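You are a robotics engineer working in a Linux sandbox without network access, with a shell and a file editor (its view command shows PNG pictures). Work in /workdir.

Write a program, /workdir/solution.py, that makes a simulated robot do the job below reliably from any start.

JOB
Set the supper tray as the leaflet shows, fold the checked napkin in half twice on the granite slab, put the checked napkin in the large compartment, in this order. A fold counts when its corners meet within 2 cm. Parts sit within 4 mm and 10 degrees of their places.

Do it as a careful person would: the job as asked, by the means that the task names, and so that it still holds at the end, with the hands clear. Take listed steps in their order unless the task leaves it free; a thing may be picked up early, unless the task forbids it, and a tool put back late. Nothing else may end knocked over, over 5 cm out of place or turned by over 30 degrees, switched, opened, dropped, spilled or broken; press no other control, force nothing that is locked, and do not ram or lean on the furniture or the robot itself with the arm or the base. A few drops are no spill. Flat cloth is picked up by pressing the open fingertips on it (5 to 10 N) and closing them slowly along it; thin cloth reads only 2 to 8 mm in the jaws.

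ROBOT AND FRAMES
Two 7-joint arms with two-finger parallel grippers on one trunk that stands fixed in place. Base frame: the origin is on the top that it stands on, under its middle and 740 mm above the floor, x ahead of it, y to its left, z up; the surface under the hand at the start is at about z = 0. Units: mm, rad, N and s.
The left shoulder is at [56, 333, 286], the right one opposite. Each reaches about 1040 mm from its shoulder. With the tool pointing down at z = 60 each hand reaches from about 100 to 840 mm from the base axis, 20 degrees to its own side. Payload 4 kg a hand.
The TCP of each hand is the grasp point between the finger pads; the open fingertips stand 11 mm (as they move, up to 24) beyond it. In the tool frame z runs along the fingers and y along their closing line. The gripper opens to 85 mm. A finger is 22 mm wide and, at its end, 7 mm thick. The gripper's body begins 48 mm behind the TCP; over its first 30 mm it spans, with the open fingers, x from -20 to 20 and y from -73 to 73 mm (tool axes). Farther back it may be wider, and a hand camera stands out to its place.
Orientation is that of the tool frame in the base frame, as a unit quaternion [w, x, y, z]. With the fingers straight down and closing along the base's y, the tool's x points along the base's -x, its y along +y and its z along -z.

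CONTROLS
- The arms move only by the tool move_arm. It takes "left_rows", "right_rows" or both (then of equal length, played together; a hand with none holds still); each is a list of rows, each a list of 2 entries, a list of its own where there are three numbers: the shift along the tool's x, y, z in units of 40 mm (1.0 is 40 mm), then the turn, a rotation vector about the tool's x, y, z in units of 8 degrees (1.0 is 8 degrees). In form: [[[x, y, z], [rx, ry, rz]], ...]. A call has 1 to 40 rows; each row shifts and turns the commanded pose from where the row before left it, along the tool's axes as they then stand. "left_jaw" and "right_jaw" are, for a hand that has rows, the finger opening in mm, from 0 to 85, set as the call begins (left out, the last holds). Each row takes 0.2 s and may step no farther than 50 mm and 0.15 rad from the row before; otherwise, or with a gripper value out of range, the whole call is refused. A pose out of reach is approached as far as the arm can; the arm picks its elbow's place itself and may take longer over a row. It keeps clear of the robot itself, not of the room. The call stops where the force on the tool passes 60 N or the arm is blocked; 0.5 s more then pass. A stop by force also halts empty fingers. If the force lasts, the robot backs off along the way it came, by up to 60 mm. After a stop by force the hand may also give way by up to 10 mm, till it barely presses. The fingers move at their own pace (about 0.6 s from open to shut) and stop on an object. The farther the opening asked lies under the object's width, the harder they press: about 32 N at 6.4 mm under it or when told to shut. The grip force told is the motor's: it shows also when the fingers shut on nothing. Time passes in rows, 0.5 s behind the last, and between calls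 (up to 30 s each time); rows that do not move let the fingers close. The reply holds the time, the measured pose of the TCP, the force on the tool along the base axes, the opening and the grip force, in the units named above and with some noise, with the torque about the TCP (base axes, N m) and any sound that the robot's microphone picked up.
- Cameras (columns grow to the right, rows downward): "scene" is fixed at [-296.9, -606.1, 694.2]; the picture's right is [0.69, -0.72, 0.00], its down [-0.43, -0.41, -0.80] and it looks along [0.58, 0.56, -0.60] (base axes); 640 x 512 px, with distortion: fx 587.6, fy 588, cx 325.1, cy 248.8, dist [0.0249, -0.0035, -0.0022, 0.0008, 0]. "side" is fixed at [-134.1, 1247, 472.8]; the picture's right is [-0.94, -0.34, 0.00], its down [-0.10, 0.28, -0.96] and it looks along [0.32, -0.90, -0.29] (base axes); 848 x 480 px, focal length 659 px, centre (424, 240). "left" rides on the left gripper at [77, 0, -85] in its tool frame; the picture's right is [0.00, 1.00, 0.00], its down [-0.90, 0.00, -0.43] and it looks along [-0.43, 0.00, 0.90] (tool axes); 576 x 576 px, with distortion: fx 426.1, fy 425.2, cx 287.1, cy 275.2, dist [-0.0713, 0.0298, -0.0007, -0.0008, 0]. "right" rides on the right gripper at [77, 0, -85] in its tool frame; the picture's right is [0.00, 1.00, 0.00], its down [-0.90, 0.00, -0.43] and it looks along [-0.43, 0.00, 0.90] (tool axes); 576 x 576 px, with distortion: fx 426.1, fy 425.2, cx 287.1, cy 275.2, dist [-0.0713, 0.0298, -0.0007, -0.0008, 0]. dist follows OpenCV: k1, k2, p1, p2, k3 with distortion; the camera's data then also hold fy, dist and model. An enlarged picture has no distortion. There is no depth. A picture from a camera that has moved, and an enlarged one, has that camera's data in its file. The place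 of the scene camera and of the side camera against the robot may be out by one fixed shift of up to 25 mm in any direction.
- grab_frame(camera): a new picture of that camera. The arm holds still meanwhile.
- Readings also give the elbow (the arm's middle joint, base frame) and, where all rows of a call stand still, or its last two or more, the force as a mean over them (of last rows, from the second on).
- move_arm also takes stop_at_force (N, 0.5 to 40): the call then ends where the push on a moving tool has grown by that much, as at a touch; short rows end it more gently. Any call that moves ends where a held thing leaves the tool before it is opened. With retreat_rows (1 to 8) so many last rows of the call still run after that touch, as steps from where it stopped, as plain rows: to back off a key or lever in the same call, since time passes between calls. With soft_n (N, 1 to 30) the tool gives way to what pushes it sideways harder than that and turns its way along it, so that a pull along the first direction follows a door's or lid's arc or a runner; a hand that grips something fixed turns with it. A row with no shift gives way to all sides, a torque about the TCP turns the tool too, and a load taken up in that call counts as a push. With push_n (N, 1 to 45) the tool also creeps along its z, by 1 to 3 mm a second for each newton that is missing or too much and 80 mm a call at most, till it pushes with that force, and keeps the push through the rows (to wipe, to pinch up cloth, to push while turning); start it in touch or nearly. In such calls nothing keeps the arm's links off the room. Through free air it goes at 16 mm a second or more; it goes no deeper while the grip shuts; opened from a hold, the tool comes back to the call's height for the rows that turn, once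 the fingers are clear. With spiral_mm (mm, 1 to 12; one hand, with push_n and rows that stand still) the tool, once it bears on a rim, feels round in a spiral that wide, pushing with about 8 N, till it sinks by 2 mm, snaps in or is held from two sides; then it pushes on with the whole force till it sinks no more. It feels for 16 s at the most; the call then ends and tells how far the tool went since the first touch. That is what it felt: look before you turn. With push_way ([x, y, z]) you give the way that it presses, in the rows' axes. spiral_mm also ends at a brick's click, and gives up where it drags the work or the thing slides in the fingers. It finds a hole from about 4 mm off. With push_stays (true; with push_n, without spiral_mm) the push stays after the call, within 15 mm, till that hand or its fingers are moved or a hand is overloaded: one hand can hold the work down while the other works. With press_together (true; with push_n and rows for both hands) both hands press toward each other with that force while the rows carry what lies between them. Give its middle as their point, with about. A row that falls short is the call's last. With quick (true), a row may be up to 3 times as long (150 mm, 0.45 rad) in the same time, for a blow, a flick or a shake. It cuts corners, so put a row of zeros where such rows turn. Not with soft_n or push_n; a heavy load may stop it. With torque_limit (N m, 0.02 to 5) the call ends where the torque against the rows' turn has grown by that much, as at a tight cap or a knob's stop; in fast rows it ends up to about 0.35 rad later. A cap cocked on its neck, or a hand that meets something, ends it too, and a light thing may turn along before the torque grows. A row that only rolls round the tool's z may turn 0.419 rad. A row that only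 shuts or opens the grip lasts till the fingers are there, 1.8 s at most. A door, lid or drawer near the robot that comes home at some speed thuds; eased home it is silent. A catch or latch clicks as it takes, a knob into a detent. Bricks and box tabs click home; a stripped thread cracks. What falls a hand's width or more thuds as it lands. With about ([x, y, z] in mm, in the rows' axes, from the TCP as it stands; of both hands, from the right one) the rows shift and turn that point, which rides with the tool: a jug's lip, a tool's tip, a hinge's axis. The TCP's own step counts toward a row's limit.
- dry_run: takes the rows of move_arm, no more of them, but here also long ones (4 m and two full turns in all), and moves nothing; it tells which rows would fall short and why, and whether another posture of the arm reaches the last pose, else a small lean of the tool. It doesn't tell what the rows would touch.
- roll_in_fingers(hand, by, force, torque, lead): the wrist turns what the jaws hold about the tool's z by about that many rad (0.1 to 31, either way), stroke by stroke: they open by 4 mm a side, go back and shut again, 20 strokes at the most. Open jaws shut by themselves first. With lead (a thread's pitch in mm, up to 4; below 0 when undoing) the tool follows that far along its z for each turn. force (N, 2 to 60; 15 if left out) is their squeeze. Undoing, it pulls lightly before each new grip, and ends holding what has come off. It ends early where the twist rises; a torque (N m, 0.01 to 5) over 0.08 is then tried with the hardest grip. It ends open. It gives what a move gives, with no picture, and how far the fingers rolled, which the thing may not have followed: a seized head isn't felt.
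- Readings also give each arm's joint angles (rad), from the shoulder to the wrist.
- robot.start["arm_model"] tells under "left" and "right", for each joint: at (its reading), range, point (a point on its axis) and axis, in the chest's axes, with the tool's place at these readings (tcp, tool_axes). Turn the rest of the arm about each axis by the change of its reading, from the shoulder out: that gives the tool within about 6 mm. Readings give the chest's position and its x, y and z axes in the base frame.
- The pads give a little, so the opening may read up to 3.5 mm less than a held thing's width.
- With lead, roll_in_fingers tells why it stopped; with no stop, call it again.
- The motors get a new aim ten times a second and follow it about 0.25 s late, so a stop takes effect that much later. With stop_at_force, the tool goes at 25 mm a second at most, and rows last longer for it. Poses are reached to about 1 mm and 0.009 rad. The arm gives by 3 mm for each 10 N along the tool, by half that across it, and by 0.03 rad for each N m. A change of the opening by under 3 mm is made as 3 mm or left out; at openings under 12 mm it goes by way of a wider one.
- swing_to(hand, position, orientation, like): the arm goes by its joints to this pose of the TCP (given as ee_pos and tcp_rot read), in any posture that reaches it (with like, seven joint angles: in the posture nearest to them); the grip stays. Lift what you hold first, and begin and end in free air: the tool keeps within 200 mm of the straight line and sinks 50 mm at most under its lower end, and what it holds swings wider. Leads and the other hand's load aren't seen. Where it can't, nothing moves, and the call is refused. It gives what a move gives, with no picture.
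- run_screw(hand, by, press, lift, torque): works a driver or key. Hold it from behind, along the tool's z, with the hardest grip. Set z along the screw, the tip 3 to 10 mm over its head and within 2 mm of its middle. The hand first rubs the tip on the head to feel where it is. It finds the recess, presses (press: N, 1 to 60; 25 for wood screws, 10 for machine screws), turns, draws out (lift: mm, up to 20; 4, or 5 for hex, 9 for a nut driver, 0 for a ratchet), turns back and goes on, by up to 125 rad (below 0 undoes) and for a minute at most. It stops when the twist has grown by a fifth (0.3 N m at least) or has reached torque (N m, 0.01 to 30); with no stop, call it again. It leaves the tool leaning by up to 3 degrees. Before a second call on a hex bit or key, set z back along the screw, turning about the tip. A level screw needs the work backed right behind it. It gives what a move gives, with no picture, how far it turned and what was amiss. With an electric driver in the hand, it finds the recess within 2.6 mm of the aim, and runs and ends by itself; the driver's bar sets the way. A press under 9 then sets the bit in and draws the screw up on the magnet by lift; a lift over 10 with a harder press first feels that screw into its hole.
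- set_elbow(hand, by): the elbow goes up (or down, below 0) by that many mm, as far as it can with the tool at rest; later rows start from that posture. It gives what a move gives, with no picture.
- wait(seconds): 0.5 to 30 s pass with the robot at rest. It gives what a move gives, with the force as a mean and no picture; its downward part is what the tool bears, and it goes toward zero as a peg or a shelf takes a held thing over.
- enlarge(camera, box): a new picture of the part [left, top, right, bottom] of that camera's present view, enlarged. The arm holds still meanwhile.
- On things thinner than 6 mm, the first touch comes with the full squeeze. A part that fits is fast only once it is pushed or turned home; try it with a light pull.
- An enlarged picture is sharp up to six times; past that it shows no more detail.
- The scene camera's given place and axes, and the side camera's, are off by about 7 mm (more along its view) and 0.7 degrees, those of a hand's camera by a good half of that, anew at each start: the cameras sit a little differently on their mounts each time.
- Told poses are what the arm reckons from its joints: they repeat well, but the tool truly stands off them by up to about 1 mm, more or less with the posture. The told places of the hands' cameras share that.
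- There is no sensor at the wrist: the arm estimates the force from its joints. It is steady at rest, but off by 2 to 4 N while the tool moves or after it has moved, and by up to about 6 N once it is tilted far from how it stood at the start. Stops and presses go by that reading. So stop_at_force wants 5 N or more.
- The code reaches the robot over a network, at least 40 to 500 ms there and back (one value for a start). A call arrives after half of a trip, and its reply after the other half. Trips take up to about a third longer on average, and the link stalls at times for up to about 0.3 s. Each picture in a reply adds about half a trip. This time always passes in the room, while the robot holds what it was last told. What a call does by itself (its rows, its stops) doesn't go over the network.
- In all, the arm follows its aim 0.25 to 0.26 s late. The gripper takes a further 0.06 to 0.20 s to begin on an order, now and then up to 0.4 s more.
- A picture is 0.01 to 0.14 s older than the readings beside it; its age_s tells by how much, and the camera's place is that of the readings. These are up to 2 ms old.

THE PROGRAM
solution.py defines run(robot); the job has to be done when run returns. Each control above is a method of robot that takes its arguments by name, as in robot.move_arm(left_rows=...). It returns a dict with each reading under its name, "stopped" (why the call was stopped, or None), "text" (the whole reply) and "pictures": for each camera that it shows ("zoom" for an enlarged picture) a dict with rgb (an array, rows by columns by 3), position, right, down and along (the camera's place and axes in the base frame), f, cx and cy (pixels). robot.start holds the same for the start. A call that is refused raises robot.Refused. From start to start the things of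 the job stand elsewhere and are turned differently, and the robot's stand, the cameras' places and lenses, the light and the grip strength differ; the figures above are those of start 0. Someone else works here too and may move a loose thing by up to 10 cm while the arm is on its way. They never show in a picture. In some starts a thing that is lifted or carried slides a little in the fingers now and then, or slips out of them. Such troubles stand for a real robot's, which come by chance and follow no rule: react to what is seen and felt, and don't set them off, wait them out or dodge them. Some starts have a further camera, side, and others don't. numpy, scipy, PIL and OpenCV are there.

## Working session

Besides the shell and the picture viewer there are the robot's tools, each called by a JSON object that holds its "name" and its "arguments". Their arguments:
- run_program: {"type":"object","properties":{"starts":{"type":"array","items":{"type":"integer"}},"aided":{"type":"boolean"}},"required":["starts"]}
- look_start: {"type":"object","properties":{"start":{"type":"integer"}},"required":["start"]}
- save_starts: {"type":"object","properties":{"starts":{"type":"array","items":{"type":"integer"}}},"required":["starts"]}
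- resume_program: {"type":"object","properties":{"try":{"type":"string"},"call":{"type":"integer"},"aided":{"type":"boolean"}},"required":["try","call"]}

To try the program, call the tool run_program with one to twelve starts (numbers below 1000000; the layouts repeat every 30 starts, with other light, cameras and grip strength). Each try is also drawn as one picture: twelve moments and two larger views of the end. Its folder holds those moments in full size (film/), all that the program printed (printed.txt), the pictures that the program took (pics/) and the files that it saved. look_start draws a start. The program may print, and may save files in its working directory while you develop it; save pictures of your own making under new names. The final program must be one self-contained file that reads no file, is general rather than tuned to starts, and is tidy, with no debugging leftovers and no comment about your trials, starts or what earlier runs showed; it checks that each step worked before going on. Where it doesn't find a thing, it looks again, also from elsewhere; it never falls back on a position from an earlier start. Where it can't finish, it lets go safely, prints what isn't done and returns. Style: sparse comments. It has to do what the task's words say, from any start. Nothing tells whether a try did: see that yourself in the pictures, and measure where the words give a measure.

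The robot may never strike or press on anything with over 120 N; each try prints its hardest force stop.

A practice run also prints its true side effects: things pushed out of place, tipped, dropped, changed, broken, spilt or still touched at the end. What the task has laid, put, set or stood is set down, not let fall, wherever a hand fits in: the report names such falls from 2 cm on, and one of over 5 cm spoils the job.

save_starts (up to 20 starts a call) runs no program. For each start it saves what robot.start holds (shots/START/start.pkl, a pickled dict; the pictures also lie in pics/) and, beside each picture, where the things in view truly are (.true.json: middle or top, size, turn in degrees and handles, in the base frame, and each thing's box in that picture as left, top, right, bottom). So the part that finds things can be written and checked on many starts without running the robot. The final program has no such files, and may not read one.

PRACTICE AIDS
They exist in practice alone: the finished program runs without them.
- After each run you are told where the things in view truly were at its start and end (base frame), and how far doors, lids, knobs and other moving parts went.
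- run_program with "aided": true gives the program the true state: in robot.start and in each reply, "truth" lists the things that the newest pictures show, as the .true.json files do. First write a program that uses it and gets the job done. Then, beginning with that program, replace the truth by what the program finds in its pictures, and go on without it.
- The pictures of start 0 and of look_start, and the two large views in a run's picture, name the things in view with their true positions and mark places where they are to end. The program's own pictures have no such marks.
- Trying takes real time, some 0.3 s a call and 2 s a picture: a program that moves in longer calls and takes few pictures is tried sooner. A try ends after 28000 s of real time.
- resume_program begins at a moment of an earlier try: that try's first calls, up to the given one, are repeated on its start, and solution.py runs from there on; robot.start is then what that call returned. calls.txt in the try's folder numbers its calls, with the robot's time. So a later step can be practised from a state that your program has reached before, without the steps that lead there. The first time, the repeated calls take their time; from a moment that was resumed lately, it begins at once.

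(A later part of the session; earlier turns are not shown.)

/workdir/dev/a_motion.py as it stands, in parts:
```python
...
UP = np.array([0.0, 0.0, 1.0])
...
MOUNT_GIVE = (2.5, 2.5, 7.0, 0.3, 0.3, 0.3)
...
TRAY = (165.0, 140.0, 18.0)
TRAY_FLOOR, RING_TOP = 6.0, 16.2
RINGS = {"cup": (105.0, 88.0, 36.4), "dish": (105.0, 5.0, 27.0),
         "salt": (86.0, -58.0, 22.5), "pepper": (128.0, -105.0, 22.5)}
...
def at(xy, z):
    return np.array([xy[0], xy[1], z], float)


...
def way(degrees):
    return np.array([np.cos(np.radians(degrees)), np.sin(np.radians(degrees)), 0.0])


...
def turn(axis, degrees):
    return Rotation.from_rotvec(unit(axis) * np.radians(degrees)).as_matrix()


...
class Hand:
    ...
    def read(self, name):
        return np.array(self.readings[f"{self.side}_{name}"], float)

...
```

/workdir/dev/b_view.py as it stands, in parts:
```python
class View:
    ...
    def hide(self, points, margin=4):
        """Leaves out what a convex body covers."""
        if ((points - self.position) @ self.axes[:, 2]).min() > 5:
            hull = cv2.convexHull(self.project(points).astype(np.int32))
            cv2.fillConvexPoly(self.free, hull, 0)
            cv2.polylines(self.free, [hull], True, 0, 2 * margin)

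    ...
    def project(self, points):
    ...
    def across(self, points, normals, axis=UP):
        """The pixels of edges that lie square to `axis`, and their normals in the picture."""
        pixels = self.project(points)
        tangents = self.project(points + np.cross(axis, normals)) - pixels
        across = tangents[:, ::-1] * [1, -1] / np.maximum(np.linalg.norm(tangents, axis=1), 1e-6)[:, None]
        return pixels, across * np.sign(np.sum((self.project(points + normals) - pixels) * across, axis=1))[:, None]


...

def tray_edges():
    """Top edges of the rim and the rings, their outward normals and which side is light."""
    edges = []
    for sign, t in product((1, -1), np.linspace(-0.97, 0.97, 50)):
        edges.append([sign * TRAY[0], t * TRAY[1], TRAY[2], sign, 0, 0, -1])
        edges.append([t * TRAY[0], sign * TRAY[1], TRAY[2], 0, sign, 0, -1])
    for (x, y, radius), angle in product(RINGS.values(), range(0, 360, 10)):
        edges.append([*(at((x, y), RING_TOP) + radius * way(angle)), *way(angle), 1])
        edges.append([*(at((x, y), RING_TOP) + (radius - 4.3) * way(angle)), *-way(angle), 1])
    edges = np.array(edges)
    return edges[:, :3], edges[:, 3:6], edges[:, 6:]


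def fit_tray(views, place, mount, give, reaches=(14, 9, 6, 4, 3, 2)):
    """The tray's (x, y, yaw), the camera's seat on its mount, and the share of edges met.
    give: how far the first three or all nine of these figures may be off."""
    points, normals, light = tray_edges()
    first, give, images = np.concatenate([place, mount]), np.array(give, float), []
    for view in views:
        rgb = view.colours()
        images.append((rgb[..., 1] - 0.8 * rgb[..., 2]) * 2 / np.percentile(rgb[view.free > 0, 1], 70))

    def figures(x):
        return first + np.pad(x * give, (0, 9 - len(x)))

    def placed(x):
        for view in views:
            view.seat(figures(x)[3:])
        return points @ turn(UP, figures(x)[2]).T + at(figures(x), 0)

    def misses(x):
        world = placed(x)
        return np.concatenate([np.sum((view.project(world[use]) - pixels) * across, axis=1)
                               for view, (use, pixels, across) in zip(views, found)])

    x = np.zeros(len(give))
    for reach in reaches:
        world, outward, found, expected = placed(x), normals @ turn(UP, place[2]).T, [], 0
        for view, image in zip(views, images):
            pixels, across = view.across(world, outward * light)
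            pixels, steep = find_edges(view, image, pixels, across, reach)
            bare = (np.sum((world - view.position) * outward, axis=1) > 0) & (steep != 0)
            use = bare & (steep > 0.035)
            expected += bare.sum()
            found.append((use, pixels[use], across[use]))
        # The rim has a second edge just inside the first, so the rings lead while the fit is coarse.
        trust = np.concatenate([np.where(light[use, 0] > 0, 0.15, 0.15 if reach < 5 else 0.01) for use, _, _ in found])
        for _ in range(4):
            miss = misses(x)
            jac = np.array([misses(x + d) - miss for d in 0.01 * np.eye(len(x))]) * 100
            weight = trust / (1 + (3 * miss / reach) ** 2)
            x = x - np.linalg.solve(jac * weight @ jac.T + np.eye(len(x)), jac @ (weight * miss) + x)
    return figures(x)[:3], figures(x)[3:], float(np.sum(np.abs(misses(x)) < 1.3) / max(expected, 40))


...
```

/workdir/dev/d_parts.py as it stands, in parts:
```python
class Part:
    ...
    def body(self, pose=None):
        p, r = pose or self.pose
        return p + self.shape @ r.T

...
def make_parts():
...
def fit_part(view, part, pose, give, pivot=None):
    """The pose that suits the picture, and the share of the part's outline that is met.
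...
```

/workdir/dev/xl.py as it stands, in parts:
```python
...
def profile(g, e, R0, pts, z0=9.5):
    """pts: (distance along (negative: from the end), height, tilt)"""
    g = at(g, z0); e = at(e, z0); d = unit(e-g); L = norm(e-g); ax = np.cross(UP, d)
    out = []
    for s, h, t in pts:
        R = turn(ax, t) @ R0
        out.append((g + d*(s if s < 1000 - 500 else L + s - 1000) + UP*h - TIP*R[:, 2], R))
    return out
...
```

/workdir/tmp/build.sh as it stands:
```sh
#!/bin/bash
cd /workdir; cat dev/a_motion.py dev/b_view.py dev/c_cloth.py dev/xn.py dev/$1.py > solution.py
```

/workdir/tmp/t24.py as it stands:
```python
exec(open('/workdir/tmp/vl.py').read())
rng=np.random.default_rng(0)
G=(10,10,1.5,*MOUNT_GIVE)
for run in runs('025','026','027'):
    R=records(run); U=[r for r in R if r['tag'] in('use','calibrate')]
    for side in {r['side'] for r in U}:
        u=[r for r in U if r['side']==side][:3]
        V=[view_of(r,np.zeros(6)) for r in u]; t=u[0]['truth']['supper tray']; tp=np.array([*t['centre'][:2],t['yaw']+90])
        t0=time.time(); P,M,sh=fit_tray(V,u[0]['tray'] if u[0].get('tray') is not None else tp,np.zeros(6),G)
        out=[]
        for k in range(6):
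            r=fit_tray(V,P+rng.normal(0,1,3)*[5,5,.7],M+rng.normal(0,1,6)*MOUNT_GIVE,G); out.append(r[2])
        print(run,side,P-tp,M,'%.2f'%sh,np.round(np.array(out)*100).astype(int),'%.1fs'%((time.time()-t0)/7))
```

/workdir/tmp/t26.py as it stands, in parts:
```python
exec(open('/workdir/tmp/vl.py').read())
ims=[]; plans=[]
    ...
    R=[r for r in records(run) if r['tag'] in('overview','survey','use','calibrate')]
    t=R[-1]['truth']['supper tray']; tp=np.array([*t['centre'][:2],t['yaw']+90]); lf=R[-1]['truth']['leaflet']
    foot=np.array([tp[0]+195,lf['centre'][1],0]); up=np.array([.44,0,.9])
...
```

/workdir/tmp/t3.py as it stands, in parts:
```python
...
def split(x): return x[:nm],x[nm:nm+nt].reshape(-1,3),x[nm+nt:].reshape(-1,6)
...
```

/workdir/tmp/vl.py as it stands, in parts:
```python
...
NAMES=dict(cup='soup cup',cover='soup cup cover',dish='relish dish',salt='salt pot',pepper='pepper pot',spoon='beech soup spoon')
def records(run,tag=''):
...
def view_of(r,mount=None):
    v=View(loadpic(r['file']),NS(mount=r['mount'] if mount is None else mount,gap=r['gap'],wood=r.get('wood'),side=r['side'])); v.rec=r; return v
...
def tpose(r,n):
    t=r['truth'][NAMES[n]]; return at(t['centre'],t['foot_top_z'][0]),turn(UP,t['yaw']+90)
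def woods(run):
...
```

View /workdir/tmp/m1.png

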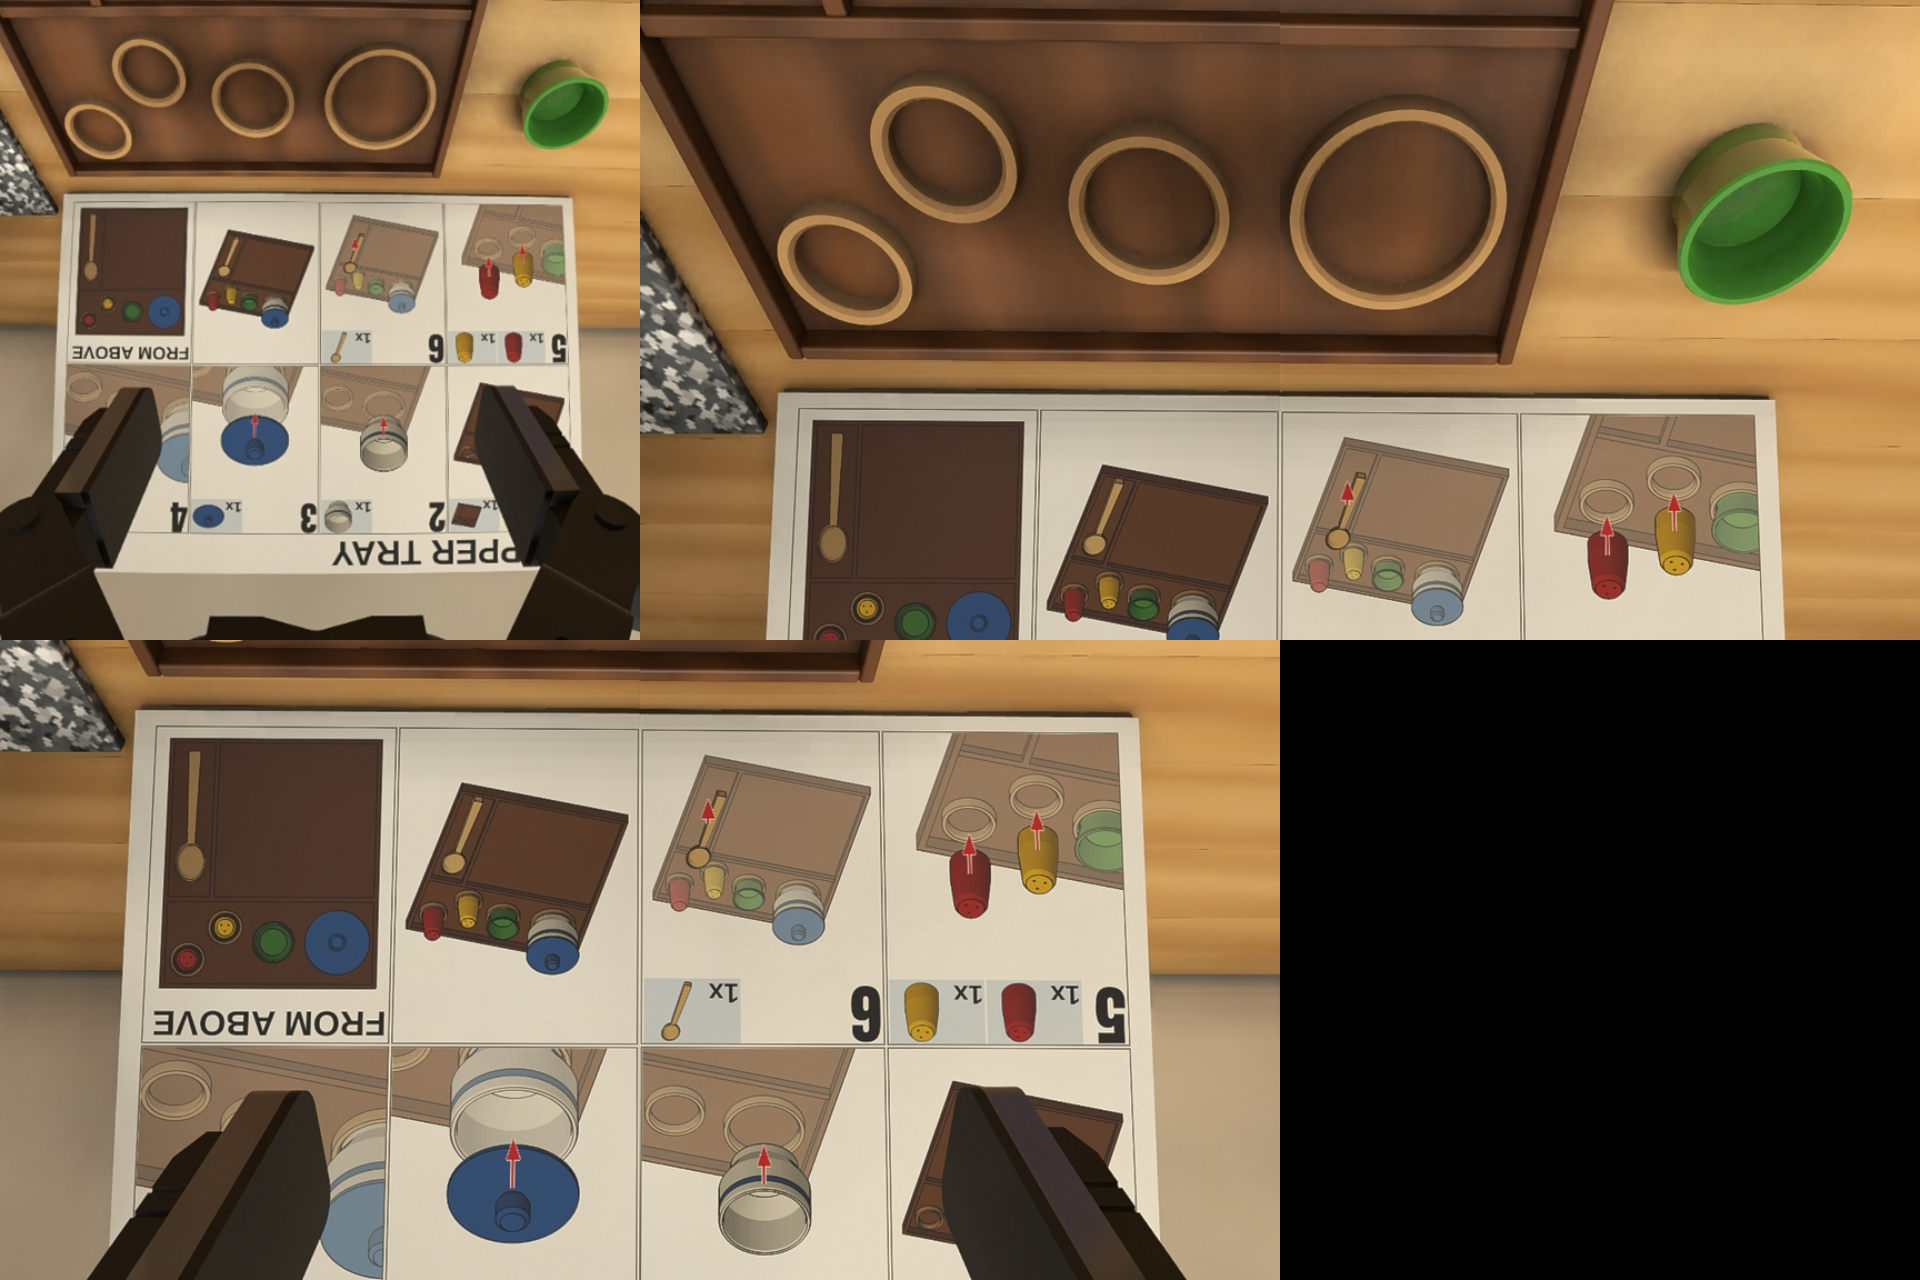

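```bash
cd /workdir; sed -i "s/    t=R\[-1\]\['truth'\]\['supper tray'\];/    if not any(r['tag'] in('use','calibrate') for r in R): continue\n    t=R[-1]['truth']['supper tray'];/; s/lf=R\[-1\]\['truth'\]\['leaflet'\]/lf=dict(centre=[0,tp[1]+47])/" tmp/t26.py; python tmp/t26.py 2>&1 | grep -v Warn && echo ok
```

```text
  G=grid(at(p,18),p[2],(180,160),.5); g=np.log(v.sample(G,v.colours(.3))[...,1]); f=v.sample(G,v.free)>0; plans.append(np.where(f,g-np.median(g[f]),np.nan))
x [(-165.0, -0.09), (-159.0, -0.32), (-156.0, 0.28), (44.5, -0.06), (46.0, 0.1), (51.0, -0.09), (69.0, 0.03), (73.0, -0.03), (140.5, -0.04), (156.0, -0.16), (159.0, 0.24), (161.5, -0.03), (165.0, 0.08)]
y [(-140.0, -0.14), (-134.0, -0.26), (-131.5, 0.26), (-78.5, 0.07), (-74.0, -0.18), (-72.5, 0.16), (131.5, -0.24), (134.0, 0.28), (140.0, 0.08)]
ok
```

View /workdir/tmp/m1.png

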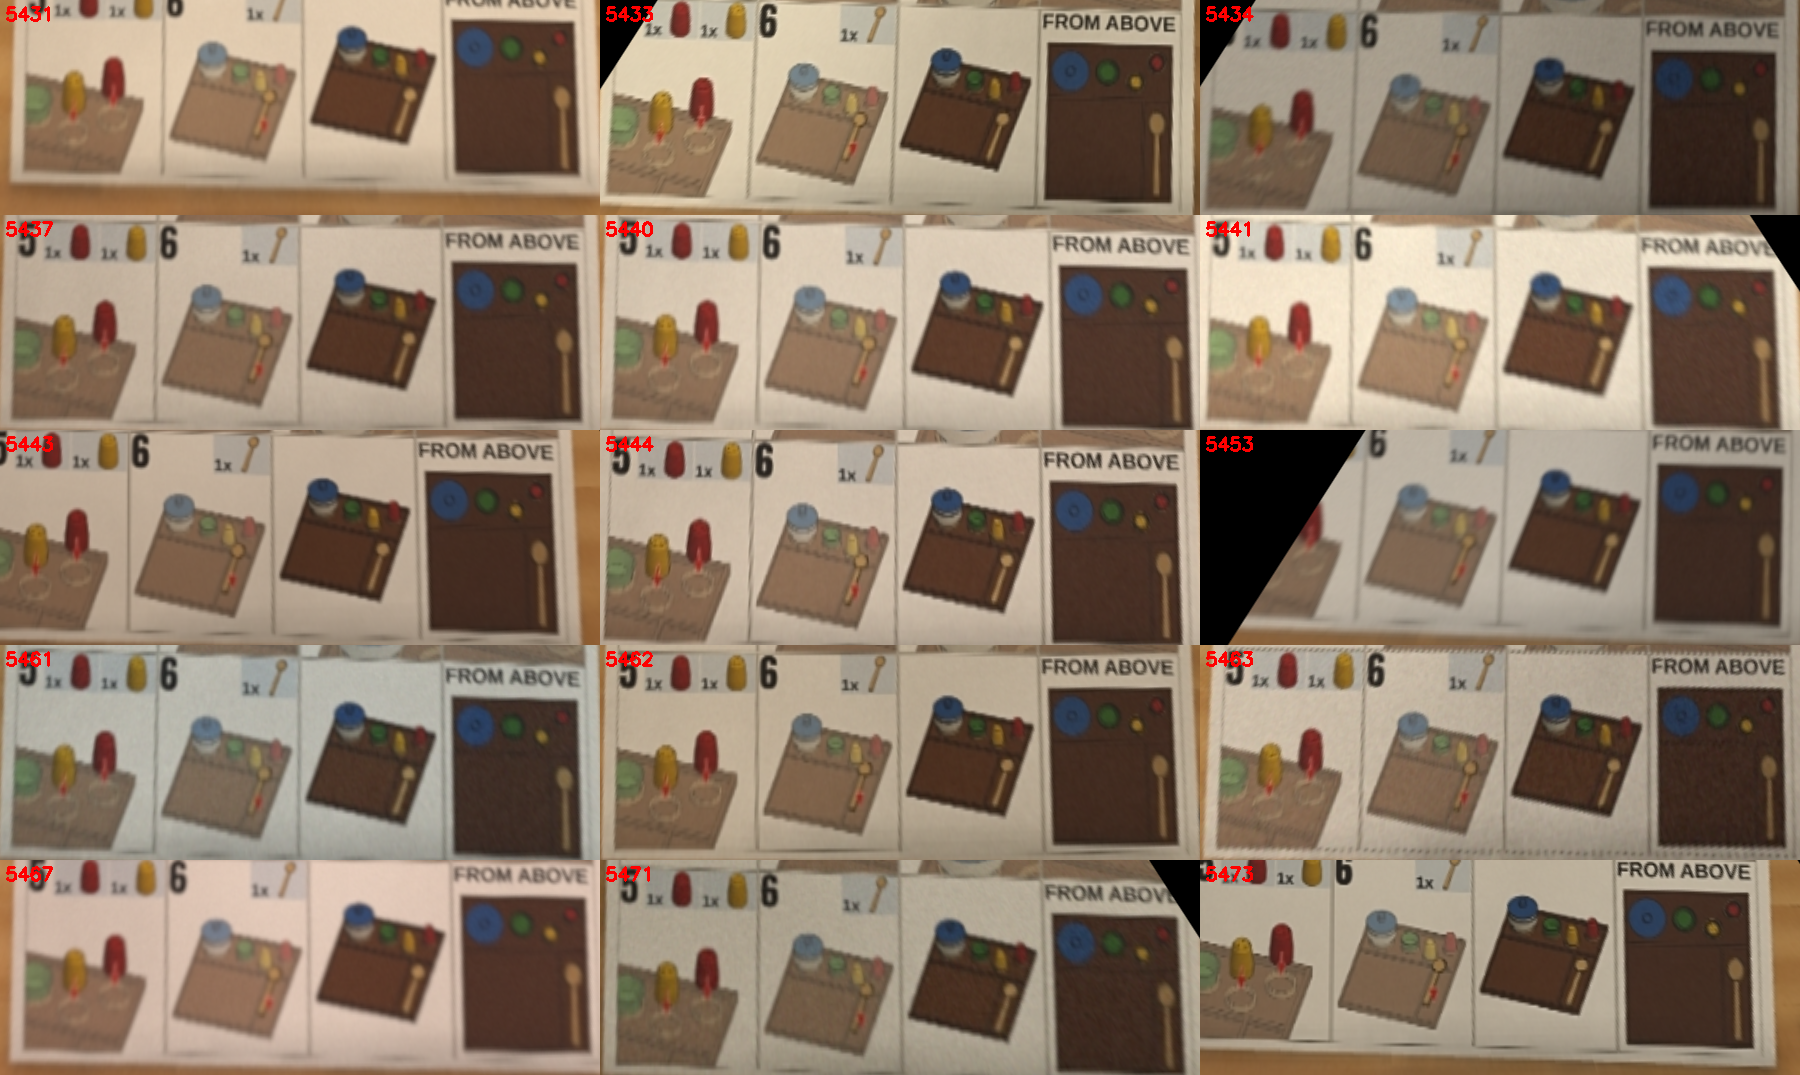

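```bash
cd /workdir; python - <<'EOF'
s=open('dev/b_view.py').read()
a=s.index('def tray_edges('); b=s.index('def fit_tray(')
new='''def tray_edges():
    """Top edges of the rim and the rings, their outward normals and which side is light."""
    edges = []
    for sign, t, (inset, facing) in product((1, -1), np.linspace(-0.95, 0.95, 36), ((0, 1), (TRAY_WALL, -1))):
        edges.append([sign * (TRAY[0] - inset), t * TRAY[1], TRAY[2], sign * facing, 0, 0, -facing])
        edges.append([t * TRAY[0], sign * (TRAY[1] - inset), TRAY[2], 0, sign * facing, 0, -facing])
    for (x, y, radius), angle in product(RINGS.values(), range(0, 360, 10)):
        edges.append([*(at((x, y), RING_TOP) + radius * way(angle)), *way(angle), 1])
        edges.append([*(at((x, y), RING_TOP) + (radius - 4.3) * way(angle)), *-way(angle), 1])
    edges = np.array(edges)
    return edges[:, :3], edges[:, 3:6], edges[:, 6:]


'''
open('tmp/b_new.py','w').write(new)
EOF
cat > tmp/t27.py <<'EOF'
exec(open('/workdir/tmp/vl.py').read())
P={p.name:p for p in make_parts()}
ims=[]
for run,name,calls in (('027_start5478','cover',(60,64)),('027_start5461','cup',(58,68))):
  for r in records(run):
    if calls[0]<=r['call']<=calls[1]:
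        v=view_of(r); part=P[name]; t=r['truth'][NAMES[name]]; p0=at(t['centre'],t['foot_top_z'][0])
        print(r['tag'],r['call'],t['centre'],t['tilt'],t['foot_top_z'])
        base,share=fit_part(v,part,(p0,np.eye(3)),(5,5,0,0,0,3)); print('  flat',base[0],'%.2f'%share)
        fits=[]
        for a in range(0,360,60):
            rr=turn(way(a),14); top=base[0]+part.top*.6*UP
            z=p0[2]+part.profile[0][0]*np.sin(np.radians(14))
            p=at(top-part.top*.6*rr[:,2],z)
            fits.append(fit_part(v,part,(p,rr),(4,4,2,7,7,0)))
        for f in fits: print('    ',f[0][0],f[0][1][:2,2]*57,'%.2f'%f[1])
        best=max(fits,key=lambda f:f[1])[0]
        im=cv2.resize(v.rgb[...,::-1],None,fx=2,fy=2,interpolation=cv2.INTER_CUBIC); E=v.project(best[0]+part.edges(v,best)[0]@best[1].T)
        for q in E: cv2.circle(im,tuple(((q+.5)*2-.5).round().astype(int).tolist()),1,(0,0,255),-1)
        c=(E.mean(0)*2).astype(int); im=np.pad(im,((300,300),(300,300),(0,0)))[c[1]+50:c[1]+550,c[0]+50:c[0]+550]; ims.append(im)
cv2.imwrite('tmp/m1.png',np.hstack(ims[:4]))
EOF
python tmp/t27.py
```

```text
look_for cover 60 [346.0, 253.0, 32.0] 17 [0.0, 65.0]
  flat [347.5 255.5   0. ] 0.60
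     [346.3 257.   14.2] [  0.  -15.3] 1.00
     [346.2 257.   13.5] [  0.8 -14.5] 1.00
     [345.7 254.7  13.9] [ 6.9 12.7] 1.00
     [345.8 254.6  14.1] [ 6.1 13.4] 1.00
     [345.8 254.7  13.6] [ 5.3 12.7] 1.00
     [346.3 257.   13.9] [ -0.8 -14.6] 1.00
take cover 64 [346.0, 253.0, 32.0] 17 [0.0, 65.0]
  flat [349.  253.9   0. ] 0.41
     [345.8 257.   15.8] [ -0.1 -16.8] 1.00
     [345.7 257.   15.9] [  0.1 -16.8] 1.00
     [345.7 257.   15.8] [  0.1 -16.7] 1.00
     [345.9 257.   15.5] [ -0.2 -16.5] 1.00
     [345.9 257.   15.4] [ -0.3 -16.6] 1.00
     [345.9 257.   15.5] [ -0.3 -16.7] 1.00
sits cup 60 [461.0, -344.0, 45.0] 10 [4.0, 86.0]
  flat [ 455.9 -341.8    4. ] 0.52
     [ 460.5 -344.    10.9] [-4.7  2.1] 0.80
     [ 457.  -344.3   10.4] [-1.9  2.4] 0.72
     [ 459.7 -347.4   11.5] [-4.1  5.1] 0.80
     [ 463.  -348.3   11.8] [-6.6  5.8] 0.86
     [ 464.5 -347.8   11.7] [-7.8  5.3] 0.87
     [ 464.5 -347.1   11.7] [-7.9  4.6] 0.86
look_for cup 62 [461.0, -344.0, 45.0] 10 [4.0, 86.0]
  flat [ 456.7 -341.7    4. ] 0.36
     [ 452.8 -333.2   10.8] [ 3.5 -7.9] 1.00
     [ 449.3 -335.    11. ] [ 6.7 -6.2] 1.00
     [ 449.2 -340.    10.1] [ 6.7 -1.7] 1.00
     [ 462.9 -349.5   10.9] [-5.8  7.1] 1.00
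     [ 465.7 -347.9   11.2] [-8.4  5.6] 1.00
     [ 465.7 -344.    10.4] [-8.4  2. ] 1.00
take cup 64 [461.0, -344.0, 45.0] 10 [4.0, 86.0]
  flat [ 456.  -341.6    4. ] 0.53
     [ 460.  -342.9   10.7] [-4.3  1.3] 0.74
     [ 456.4 -344.1   10.3] [-1.4  2.4] 0.73
     [ 459.3 -347.3   11.4] [-3.7  5.1] 0.82
     [ 461.6 -347.7   11.7] [-5.5  5.4] 0.86
     [ 464.5 -347.4   12. ] [-7.8  5. ] 0.87
     [ 464.3 -346.6   12. ] [-7.7  4.3] 0.83
take cup 65 [461.0, -344.0, 45.0] 10 [4.0, 86.0]
  flat [ 456.  -341.5    4. ] 0.55
     [ 459.8 -342.5   10.8] [-4.2  1.1] 0.74
     [ 456.2 -343.9   10.4] [-1.4  2.4] 0.73
     [ 459.1 -346.9   11.5] [-3.6  4.9] 0.81
     [ 462.1 -347.3   12. ] [-6.   5.2] 0.85
     [ 464.3 -347.2   12. ] [-7.6  4.9] 0.87
     [ 463.2 -346.    11.9] [-6.9  4. ] 0.88
take cup 68 [461.0, -344.0, 45.0] 10 [4.0, 86.0]
  flat [ 456.2 -342.     4. ] 0.63
     [ 460.1 -333.5   11.2] [-6.1 -5.9] 0.46
     [ 452.8 -340.2    9.3] [ 1.4 -1.1] 0.42
     [ 460.2 -346.7   10.5] [-4.6  4.3] 0.83
     [ 462.3 -349.1   11.2] [-6.3  6.2] 0.84
     [ 465.6 -347.9   12.5] [-9.   5.2] 0.90
     [ 467.4 -343.7   12.2] [-10.2   1.9] 0.65
```

View /workdir/tmp/m1.png

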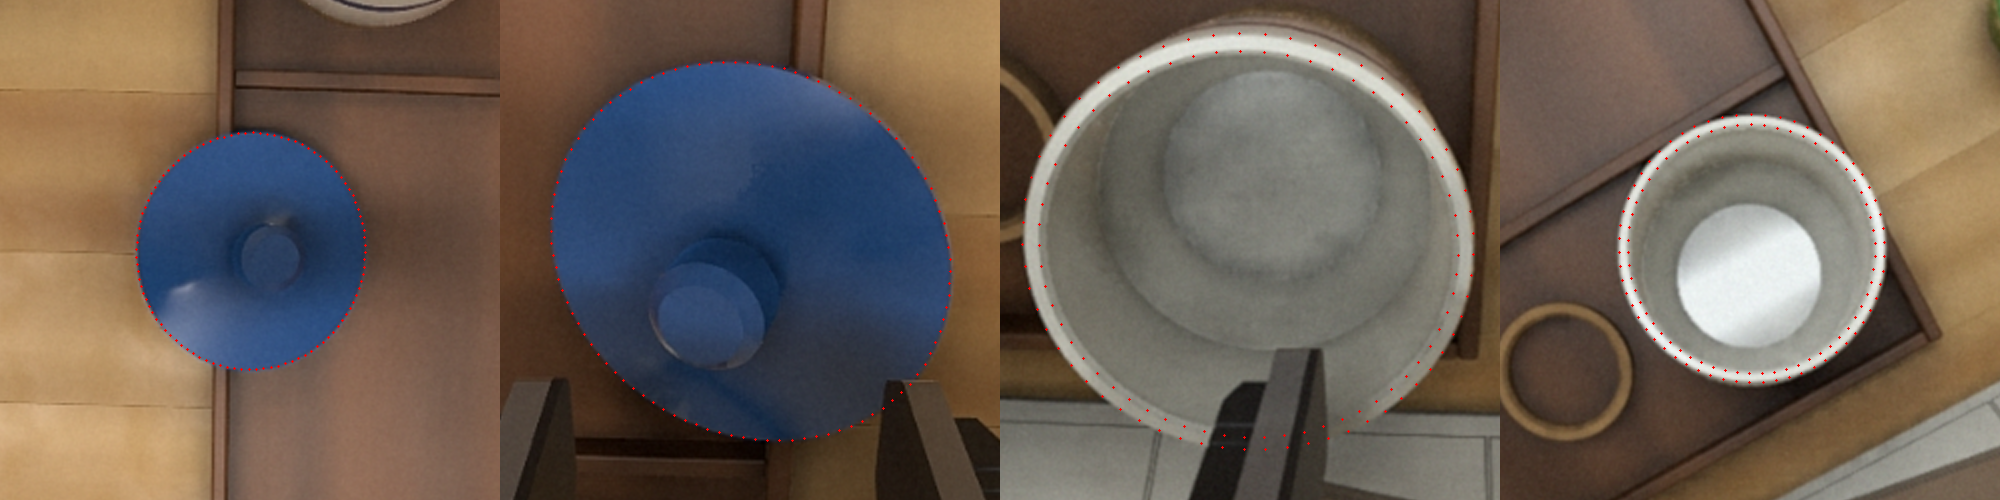

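```bash
cd /workdir; python - <<'EOF'
s=open('dev/b_view.py').read()
a=s.index('def tray_edges('); b=s.index('def fit_tray(')
new='''def tray_edges():
    """Top edges of the rim and the rings, their normals from light to dark, and from where they show:
    1 from the light side, -1 from the dark side, 0 from both."""
    edges = []
    for sign, t, (inset, side) in product((1, -1), np.linspace(-0.94, 0.94, 36), ((0, -1), (TRAY_WALL, 0))):
        edges.append([sign * (TRAY[0] - inset), t * TRAY[1], TRAY[2], -sign, 0, 0, side])
        edges.append([t * TRAY[0], sign * (TRAY[1] - inset), TRAY[2], 0, -sign, 0, side])
    for (x, y, radius), angle in product(RINGS.values(), range(0, 360, 10)):
        edges.append([*(at((x, y), RING_TOP) + radius * way(angle)), *way(angle), 1])
        edges.append([*(at((x, y), RING_TOP) + (radius - 4.3) * way(angle)), *-way(angle), 1])
    edges = np.array(edges)
    return edges[:, :3], edges[:, 3:6], edges[:, 6]


'''
s=s[:a]+new+s[b:]
s=s.replace("points, normals, light = tray_edges()","points, normals, side = tray_edges()")
s=s.replace("world, outward, found, expected = placed(x), normals @ turn(UP, place[2]).T, [], 0","world, darkward, found, expected = placed(x), normals @ turn(UP, place[2]).T, [], 0")
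s=s.replace("view.across(world, outward * light)","view.across(world, darkward)")
s=s.replace("bare = (np.sum((world - view.position) * outward, axis=1) > 0) & (steep != 0)","bare = (np.sum((world - view.position) * darkward, axis=1) * side >= 0) & (steep != 0)")
s=s.replace("np.where(light[use, 0] > 0, 0.15, 0.15 if reach < 5 else 0.01)","np.where(side[use] > 0, 0.15, 0.15 if reach < 5 else 0.01)")
s=s.replace("# The rim has a second edge just inside the first, so the rings lead while the fit is coarse.","# The rim's two edges are easily confused, so the rings lead while the fit is coarse.")
open('dev/b_view.py','w').write(s)
s=open('dev/a_motion.py').read()
s=s.replace('TRAY_FLOOR, RING_TOP = 6.0, 16.2','TRAY_FLOOR, TRAY_WALL, RING_TOP = 6.0, 6.0, 16.2')
open('dev/a_motion.py','w').write(s)
EOF
python tmp/t24.py | cut -c1-120
cat > tmp/t28.py <<'EOF'
exec(open('/workdir/tmp/vl.py').read())
rng=np.random.default_rng(0)
def bare(v,r):
    for p in make_parts():
        t=r['truth'].get(NAMES[p.name]); 
        if t and t['foot_top_z'][0]>3: v.hide(p.body(tpose(r,p.name)))
    return v
for run in ('027_start5461','027_start5463','027_start5478','026_start5460'):
    R=records(run); u=[r for r in R if r['tag']=='use'][:3]; t=u[0]['truth']['supper tray']; tp=np.array([*t['centre'][:2],t['yaw']+90])
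    P,M,sh=fit_tray([view_of(r,np.zeros(6)) for r in u],tp,np.zeros(6),(10,10,1.5,*MOUNT_GIVE))
    for r in R:
        if r['tag'].split()[0] in('put','sits','end') or r['tag']=='look_for spoon':
            t=r['truth']['supper tray']; tp=np.array([*t['centre'][:2],t['yaw']+90]); v=bare(view_of(r,M),r)
            near=[fit_tray([v],tp+rng.normal(0,1,3)*[1.5,1.5,.2],M,(2,2,.3),(8,4,3)) for k in range(3)]
            g=tp+rng.normal(0,1,3)*[5,5,.5]
            wide=max((fit_tray([v],g+[a,b,0],M,(5,5,.7),(8,4,3,2)) for a,b in product((-6,0,6),repeat=2)),key=lambda f:f[2])
            print(run[-4:],r['tag'][:12].ljust(12),'%3d'%v.position[2],*[f[0]-tp for f in near],'%.2f'%near[0][2],'wide',wide[0]-tp,'%.2f'%wide[2])
EOF
python tmp/t28.py
```

```text
025_start5431 right [-0.  -1.   0.1] [-0.1  6.8  0.7 -0.5 -0.2 -0. ] 1.00 [100 100 100 100 100 100] 0.1s
025_start5433 right [ 0.4  0.6 -0.1] [ 2.3 -1.9 -3.5 -0.2  0.3  0. ] 1.00 [100 100 100 100 100 100] 0.1s
025_start5434 right [1.  0.  0.5] [-0.1 -3.  -6.6 -0.   0.2  0.1] 0.99 [99 99 99 99 99 99] 0.1s
025_start5437 left [ 0.5 -0.2  0.2] [ 0.7 -0.3 -3.3  0.1 -0.   0. ] 0.98 [98 98 98 98 98 98] 0.1s
025_start5440 left [ 0.6 -1.  -0.2] [-0.  -4.1  2.   0.1  0.1 -0. ] 0.99 [99 99 99 99 99 99] 0.1s
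025_start5441 left [ 0.5  0.7 -0.1] [ 1.  -0.8 -3.4  0.1  0.3  0. ] 0.99 [99 99 99 99 99 99] 0.1s
025_start5443 left [ 0.4 -0.3  0.4] [-2.2  0.1  3.7  0.3 -0.1 -0. ] 0.98 [98 98 98 98 98 98] 0.1s
025_start5444 right [-0.4  0.1  0.1] [ 1.7 -1.9  0.3  0.2  0.3  0. ] 0.99 [99 99 99 99 99 99] 0.2s
025_start5453 right [-0.1  0.1 -0.3] [-0.2 -0.9  7.7 -0.1 -0.1 -0. ] 0.98 [97 98 98 98 98 97] 0.1s
026_start5460 left [0.4 0.6 0.2] [ 2.4 -1.1 14.9 -0.   0.1 -0. ] 0.98 [98 98 98 98 98 98] 0.1s
026_start5463 right [-0.6 -1.7  0.5] [-0.2  0.5 -0.9  0.  -0.1 -0. ] 0.99 [99 99 99 99 99 99] 0.1s
027_start5461 right [-0.1 -0.2 -0.2] [ 0.3 -1.2 -6.4  0.   0.2  0. ] 0.99 [99 99 99 99 99 99] 0.1s
027_start5462 left [-1.7  0.1  0.8] [-0.2  1.2 -8.6 -0.1 -0.1 -0. ] 1.00 [100 100  99 100 100 100] 0.1s
027_start5463 right [-0.5 -1.7  0.5] [-0.1  0.4 -1.   0.  -0.1 -0. ] 0.99 [99 99 99 99 99 99] 0.1s
027_start5467 left [-1.4 -1.   0.2] [-1.7  1.3  0.6 -0.3 -0.3 -0. ] 0.94 [94 94 94 94 94 94] 0.1s
027_start5471 left [-0.4  0.8 -0.3] [ -1.    1.8 -10.9  -0.   -0.    0. ] 0.96 [96 96 96 96 96 96] 0.1s
027_start5473 left [-0.4 -0.2  0.1] [-2.   3.7 -1.2 -0.4 -0.2 -0. ] 0.98 [98 98 98 98 98 98] 0.2s
027_start5478 left [-0.2 -0.6 -0.5] [-0.5 -2.3  5.4  0.1  0.1 -0. ] 1.00 [100 100 100 100 100 100] 0.1s
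027_start5483 right [-1.5  0.9  0.1] [ 0.1 -0.6 -1.7 -0.   0.1  0. ] 0.99 [99 99 99 99 99 99] 0.1s
5461 put cup      217 [-0.2 -0.1  0.1] [-0.2 -0.1  0.1] [-0.1 -0.  -0. ] 0.94 wide [-0.2 -0.1  0.1] 0.96
5461 sits cup     243 [0.4 0.8 0.3] [0.4 0.8 0.3] [0.4 0.8 0.3] 0.96 wide [0.4 0.8 0.4] 0.95
5461 put cup      188 [-1.2  1.2  0. ] [-1.2  1.1  0.1] [-1.3  1.2  0. ] 0.88 wide [-1.1  1.   0.2] 0.92
5461 sits cup     213 [-0.7  0.1  0. ] [-0.6 -0.1  0.2] [-0.6  0.2 -0.1] 0.80 wide [-0.6 -0.1  0.3] 0.77
5461 put cup      188 [-0.4  0.7 -0.1] [-0.6  0.6 -0.1] [-0.7  0.7 -0.2] 0.90 wide [-0.9  0.9 -0.4] 0.92
5461 sits cup     216 [-0.9  0.4  0.2] [-1.   0.8 -0.1] [-0.8  0.7  0. ] 0.82 wide [-1.   0.8  0. ] 0.91
5461 put cover    245 [-0.3  0.5  0.3] [-0.5  0.6  0.2] [-0.3  0.8  0.1] 0.91 wide [-0.4  0.8  0.1] 0.88
5461 sits cover   261 [-0.5  0.5  0.1] [-0.5  0.4  0.2] [-0.4  0.6 -0.1] 0.88 wide [-0.5  0.4  0.2] 0.89
5461 put dish     177 [-0.   0.5 -0.1] [0.  0.5 0.1] [ 0.1 -0.5  0.2] 0.61 wide [0.1 0.6 0.2] 0.66
5461 sits dish    196 [-0.1  1.  -0. ] [-0.   0.9  0.1] [-0.   0.6  0.2] 0.79 wide [-0.1  1.   0.1] 0.78
5461 put salt     160 [-0.2  0.6 -0.1] [-0.2  0.6 -0.1] [-0.2  0.6 -0.1] 0.69 wide [-0.3  0.6 -0.1] 0.72
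5461 sits salt    199 [-0.3  0.7 -0.2] [-0.3  0.6 -0.1] [-0.4  0.6 -0.1] 0.89 wide [-0.3  0.7 -0.2] 0.90
5461 put pepper   177 [ 0.7  1.3 -0.2] [0.2 0.7 0.2] [ 0.5  1.1 -0.1] 0.71 wide [ 0.9  1.5 -0.3] 0.68
5461 sits pepper  199 [ 0.6  0.8 -0.1] [ 0.4  0.7 -0. ] [0.3 0.4 0.2] 0.80 wide [ 0.6  0.9 -0.2] 0.80
5461 look_for spo 335 [0.  1.2 0.3] [-1.   0.9  0.2] [-1.4 -0.3 -0.2] 0.17 wide [-1.8 -0.8 -0.2] 0.28
5461 put spoon    147 [-0.   0.2  0.1] [-0.   0.2  0.1] [-0.1  0.4  0.1] 0.65 wide [ 1.8 -0.6 -0.3] 0.53
5461 sits spoon   346 [0.5 0.4 0. ] [ 0.6  0.4 -0. ] [ 0.5  0.4 -0. ] 0.99 wide [0.5 0.4 0.1] 0.99
5461 look_for spo 340 [0.5 0.  0.1] [0.4 0.  0.1] [0.4 0.1 0. ] 0.92 wide [0.4 0.  0.1] 0.93
5461 put spoon    150 [ 0.4 -0.  -0.1] [ 6.5 -0.3 -0.2] [0.3 0.2 0. ] 0.72 wide [0.3 0.2 0. ] 0.68
5461 sits spoon   347 [0.3 0.5 0. ] [0.3 0.5 0.1] [ 0.3  0.5 -0. ] 0.99 wide [ 0.2 -5.2  0. ] 0.64
5461 end          457 [0.1 0.4 0. ] [0.  0.5 0. ] [-0.   0.5  0. ] 0.98 wide [0.  0.4 0. ] 0.98
5463 put cup      183 [-0.1 -2.8  0.2] [-0.1 -2.6  0.1] [-0.3 -2.  -0.2] 0.57 wide [-0.  -2.8  0.1] 0.59
5463 sits cup     210 [ 0.3 -2.4 -0. ] [ 0.3 -2.6  0. ] [ 0.5 -2.4  0. ] 0.62 wide [ 0.5 -3.   0.3] 0.71
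5463 put cover    221 [ 0.4 -1.  -0. ] [ 0.4 -1.1  0. ] [ 0.5 -0.7 -0.2] 0.94 wide [ 0.2 -1.4  0.2] 0.98
5463 sits cover   235 [ 0.4 -1.1  0.1] [ 0.2 -1.4  0.3] [ 0.3 -1.3  0.2] 0.91 wide [ 0.2 -1.8  0.5] 0.95
5463 put dish     173 [-0.  -0.8  0.3] [-0.3 -0.9  0.2] [-0.2 -1.   0.2] 0.84 wide [-0.2 -1.2  0.4] 0.90
5463 sits dish    191 [-0.1 -1.2  0.3] [-0.  -1.   0.2] [-0.1 -1.   0.3] 0.87 wide [-0.2 -1.3  0.4] 0.91
5463 put salt     157 [ 0.2 -0.   0.1] [0.3 0.1 0.1] [ 0.  -0.3  0.3] 0.58 wide [0.1 0.4 0. ] 0.58
5463 sits salt    196 [-0.1 -0.9  0.4] [-0.1 -0.8  0.4] [ 0.1 -0.5  0.2] 0.66 wide [-0.2 -1.   0.5] 0.69
5463 put pepper   156 [-0.7 -0.1 -0.1] [-0.9 -0.4  0. ] [-1.1 -0.6  0.1] 0.57 wide [-1.4 -1.1  0.6] 0.64
5463 sits pepper  200 [-0.8 -1.4  0.5] [-0.6 -1.3  0.3] [-0.6 -1.3  0.3] 0.81 wide [-0.9 -1.7  0.6] 0.80
5463 look_for spo 328 [ 1.9  1.6 -0.2] [-2.5  0.2  0.3] [ 1.7  1.3 -0.3] 0.25 wide [ 1.9 -1.6 -0.2] 0.30
5463 put spoon    163 [-0.5 -1.2  0. ] [-0.6 -1.   0.2] [-0.5 -1.1  0.1] 0.54 wide [-0.7 -0.6  0.4] 0.76
5463 sits spoon   341 [ 0.9 -1.8  0.5] [ 0.8 -1.8  0.5] [ 0.7 -1.7  0.4] 0.98 wide [ 0.6 -1.8  0.6] 0.96
5463 look_for spo 336 [-0.8 -1.2  0.5] [-0.5 -1.2  0.2] [-0.8 -1.2  0.5] 0.91 wide [-0.9 -1.2  0.6] 0.92
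5463 put spoon    164 [-1.  -0.5  0.4] [-0.5  4.1  0.1] [-0.9 -0.7  0.4] 0.76 wide [-0.6  4.5  0.3] 0.61
5463 sits spoon   342 [ 0.8 -1.9  0.5] [ 0.8 -1.9  0.5] [ 0.7 -1.9  0.5] 0.98 wide [ 0.6 -2.   0.6] 0.99
5463 look_for spo 335 [-0.8 -1.3  0.4] [-0.9 -1.4  0.5] [-0.9 -1.4  0.5] 0.88 wide [-1.  -1.4  0.5] 0.95
5463 put spoon    163 [-0.9 -0.6  0.3] [-0.4 -1.6 -0.1] [-1.1 -0.3  0.4] 0.74 wide [-0.9 -0.6  0.4] 0.70
5463 sits spoon   341 [ 0.7 -1.8  0.3] [ 0.5 -1.9  0.6] [ 0.6 -1.8  0.5] 0.96 wide [ 0.5 -7.7  0.6] 0.52
5463 look_for spo 336 [-0.9 -1.4  0.5] [-0.8 -1.5  0.4] [-1.  -1.5  0.6] 0.91 wide [-1.1 -1.5  0.6] 0.98
5463 put spoon    163 [-0.6 -0.8  0.4] [-0.6 -0.7  0.4] [-0.7 -0.5  0.5] 0.81 wide [-0.5 -0.9  0.3] 0.76
5463 sits spoon   342 [ 0.8 -1.8  0.5] [ 0.8 -1.7  0.4] [ 0.7 -1.8  0.5] 1.00 wide [ 0.6 -1.8  0.6] 0.99
5463 look_for spo 335 [-0.1 -1.3  0.4] [-0.2 -1.4  0.5] [-0.2 -1.4  0.5] 0.93 wide [-0.2 -1.4  0.6] 0.98
5463 put spoon    163 [-0.7 -0.4  0.4] [-0.7 -0.4  0.4] [-0.2 -1.2  0. ] 0.87 wide [-0.4 -0.9  0.2] 0.74
5463 sits spoon   342 [ 0.7 -1.7  0.5] [ 0.8 -1.7  0.4] [ 0.7 -1.7  0.5] 0.99 wide [ 0.6 -1.8  0.6] 0.99
5463 look_for spo 336 [-0.7 -1.4  0.4] [-0.6 -1.4  0.4] [-0.7 -1.4  0.5] 0.94 wide [-0.9 -1.5  0.7] 0.95
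5463 put spoon    163 [-0.6 -0.4  0.4] [-0.4 -0.7  0.2] [-0.5 -0.6  0.3] 0.81 wide [-0.8  0.1  0.6] 0.80
5463 sits spoon   342 [ 0.5 -1.9  0.5] [ 0.5 -1.9  0.4] [ 0.5 -1.9  0.5] 0.99 wide [ 0.4 -2.   0.6] 1.00
5463 look_for spo 336 [-0.9 -1.4  0.4] [-0.9 -1.4  0.4] [-0.8 -1.5  0.4] 0.87 wide [-1.1 -1.5  0.6] 0.95
5463 put spoon    163 [-0.6 -1.2  0.2] [ 4.9 -0.8  0.4] [-0.4 -1.   0.2] 0.74 wide [-0.9 -0.5  0.5] 0.83
5463 sits spoon   342 [ 0.8 -2.   0.5] [ 0.8 -2.   0.4] [ 0.8 -2.   0.6] 0.98 wide [ 0.6 -2.   0.6] 0.98
5463 end          451 [ 1.5 -2.1  0.5] [ 1.4 -2.1  0.5] [ 1.4 -2.1  0.5] 0.95 wide [ 1.5 -2.1  0.5] 0.96
5478 put cup      197 [-0.8  0.1 -0. ] [-0.8  0.1 -0.1] [-0.8  0.2 -0.1] 0.83 wide [-0.8  0.5 -0.3] 0.85
5478 sits cup     222 [-1.2  0.5 -0.2] [-1.2  0.4 -0.2] [-1.2  0.3 -0.1] 0.84 wide [-1.2  0.5 -0.2] 0.84
5460 put cup      188 [ 0.2 -0.3  0.3] [-2.5 -0.2  0.1] [-0.5  0.1 -0.2] 0.35 wide [-0.1 -0.1 -0. ] 0.42
5460 sits cup     212 [ 0.8  0.  -0. ] [ 1.  -0.   0.1] [ 0.6  0.2 -0.1] 0.78 wide [ 0.9 -0.1  0.1] 0.78
```

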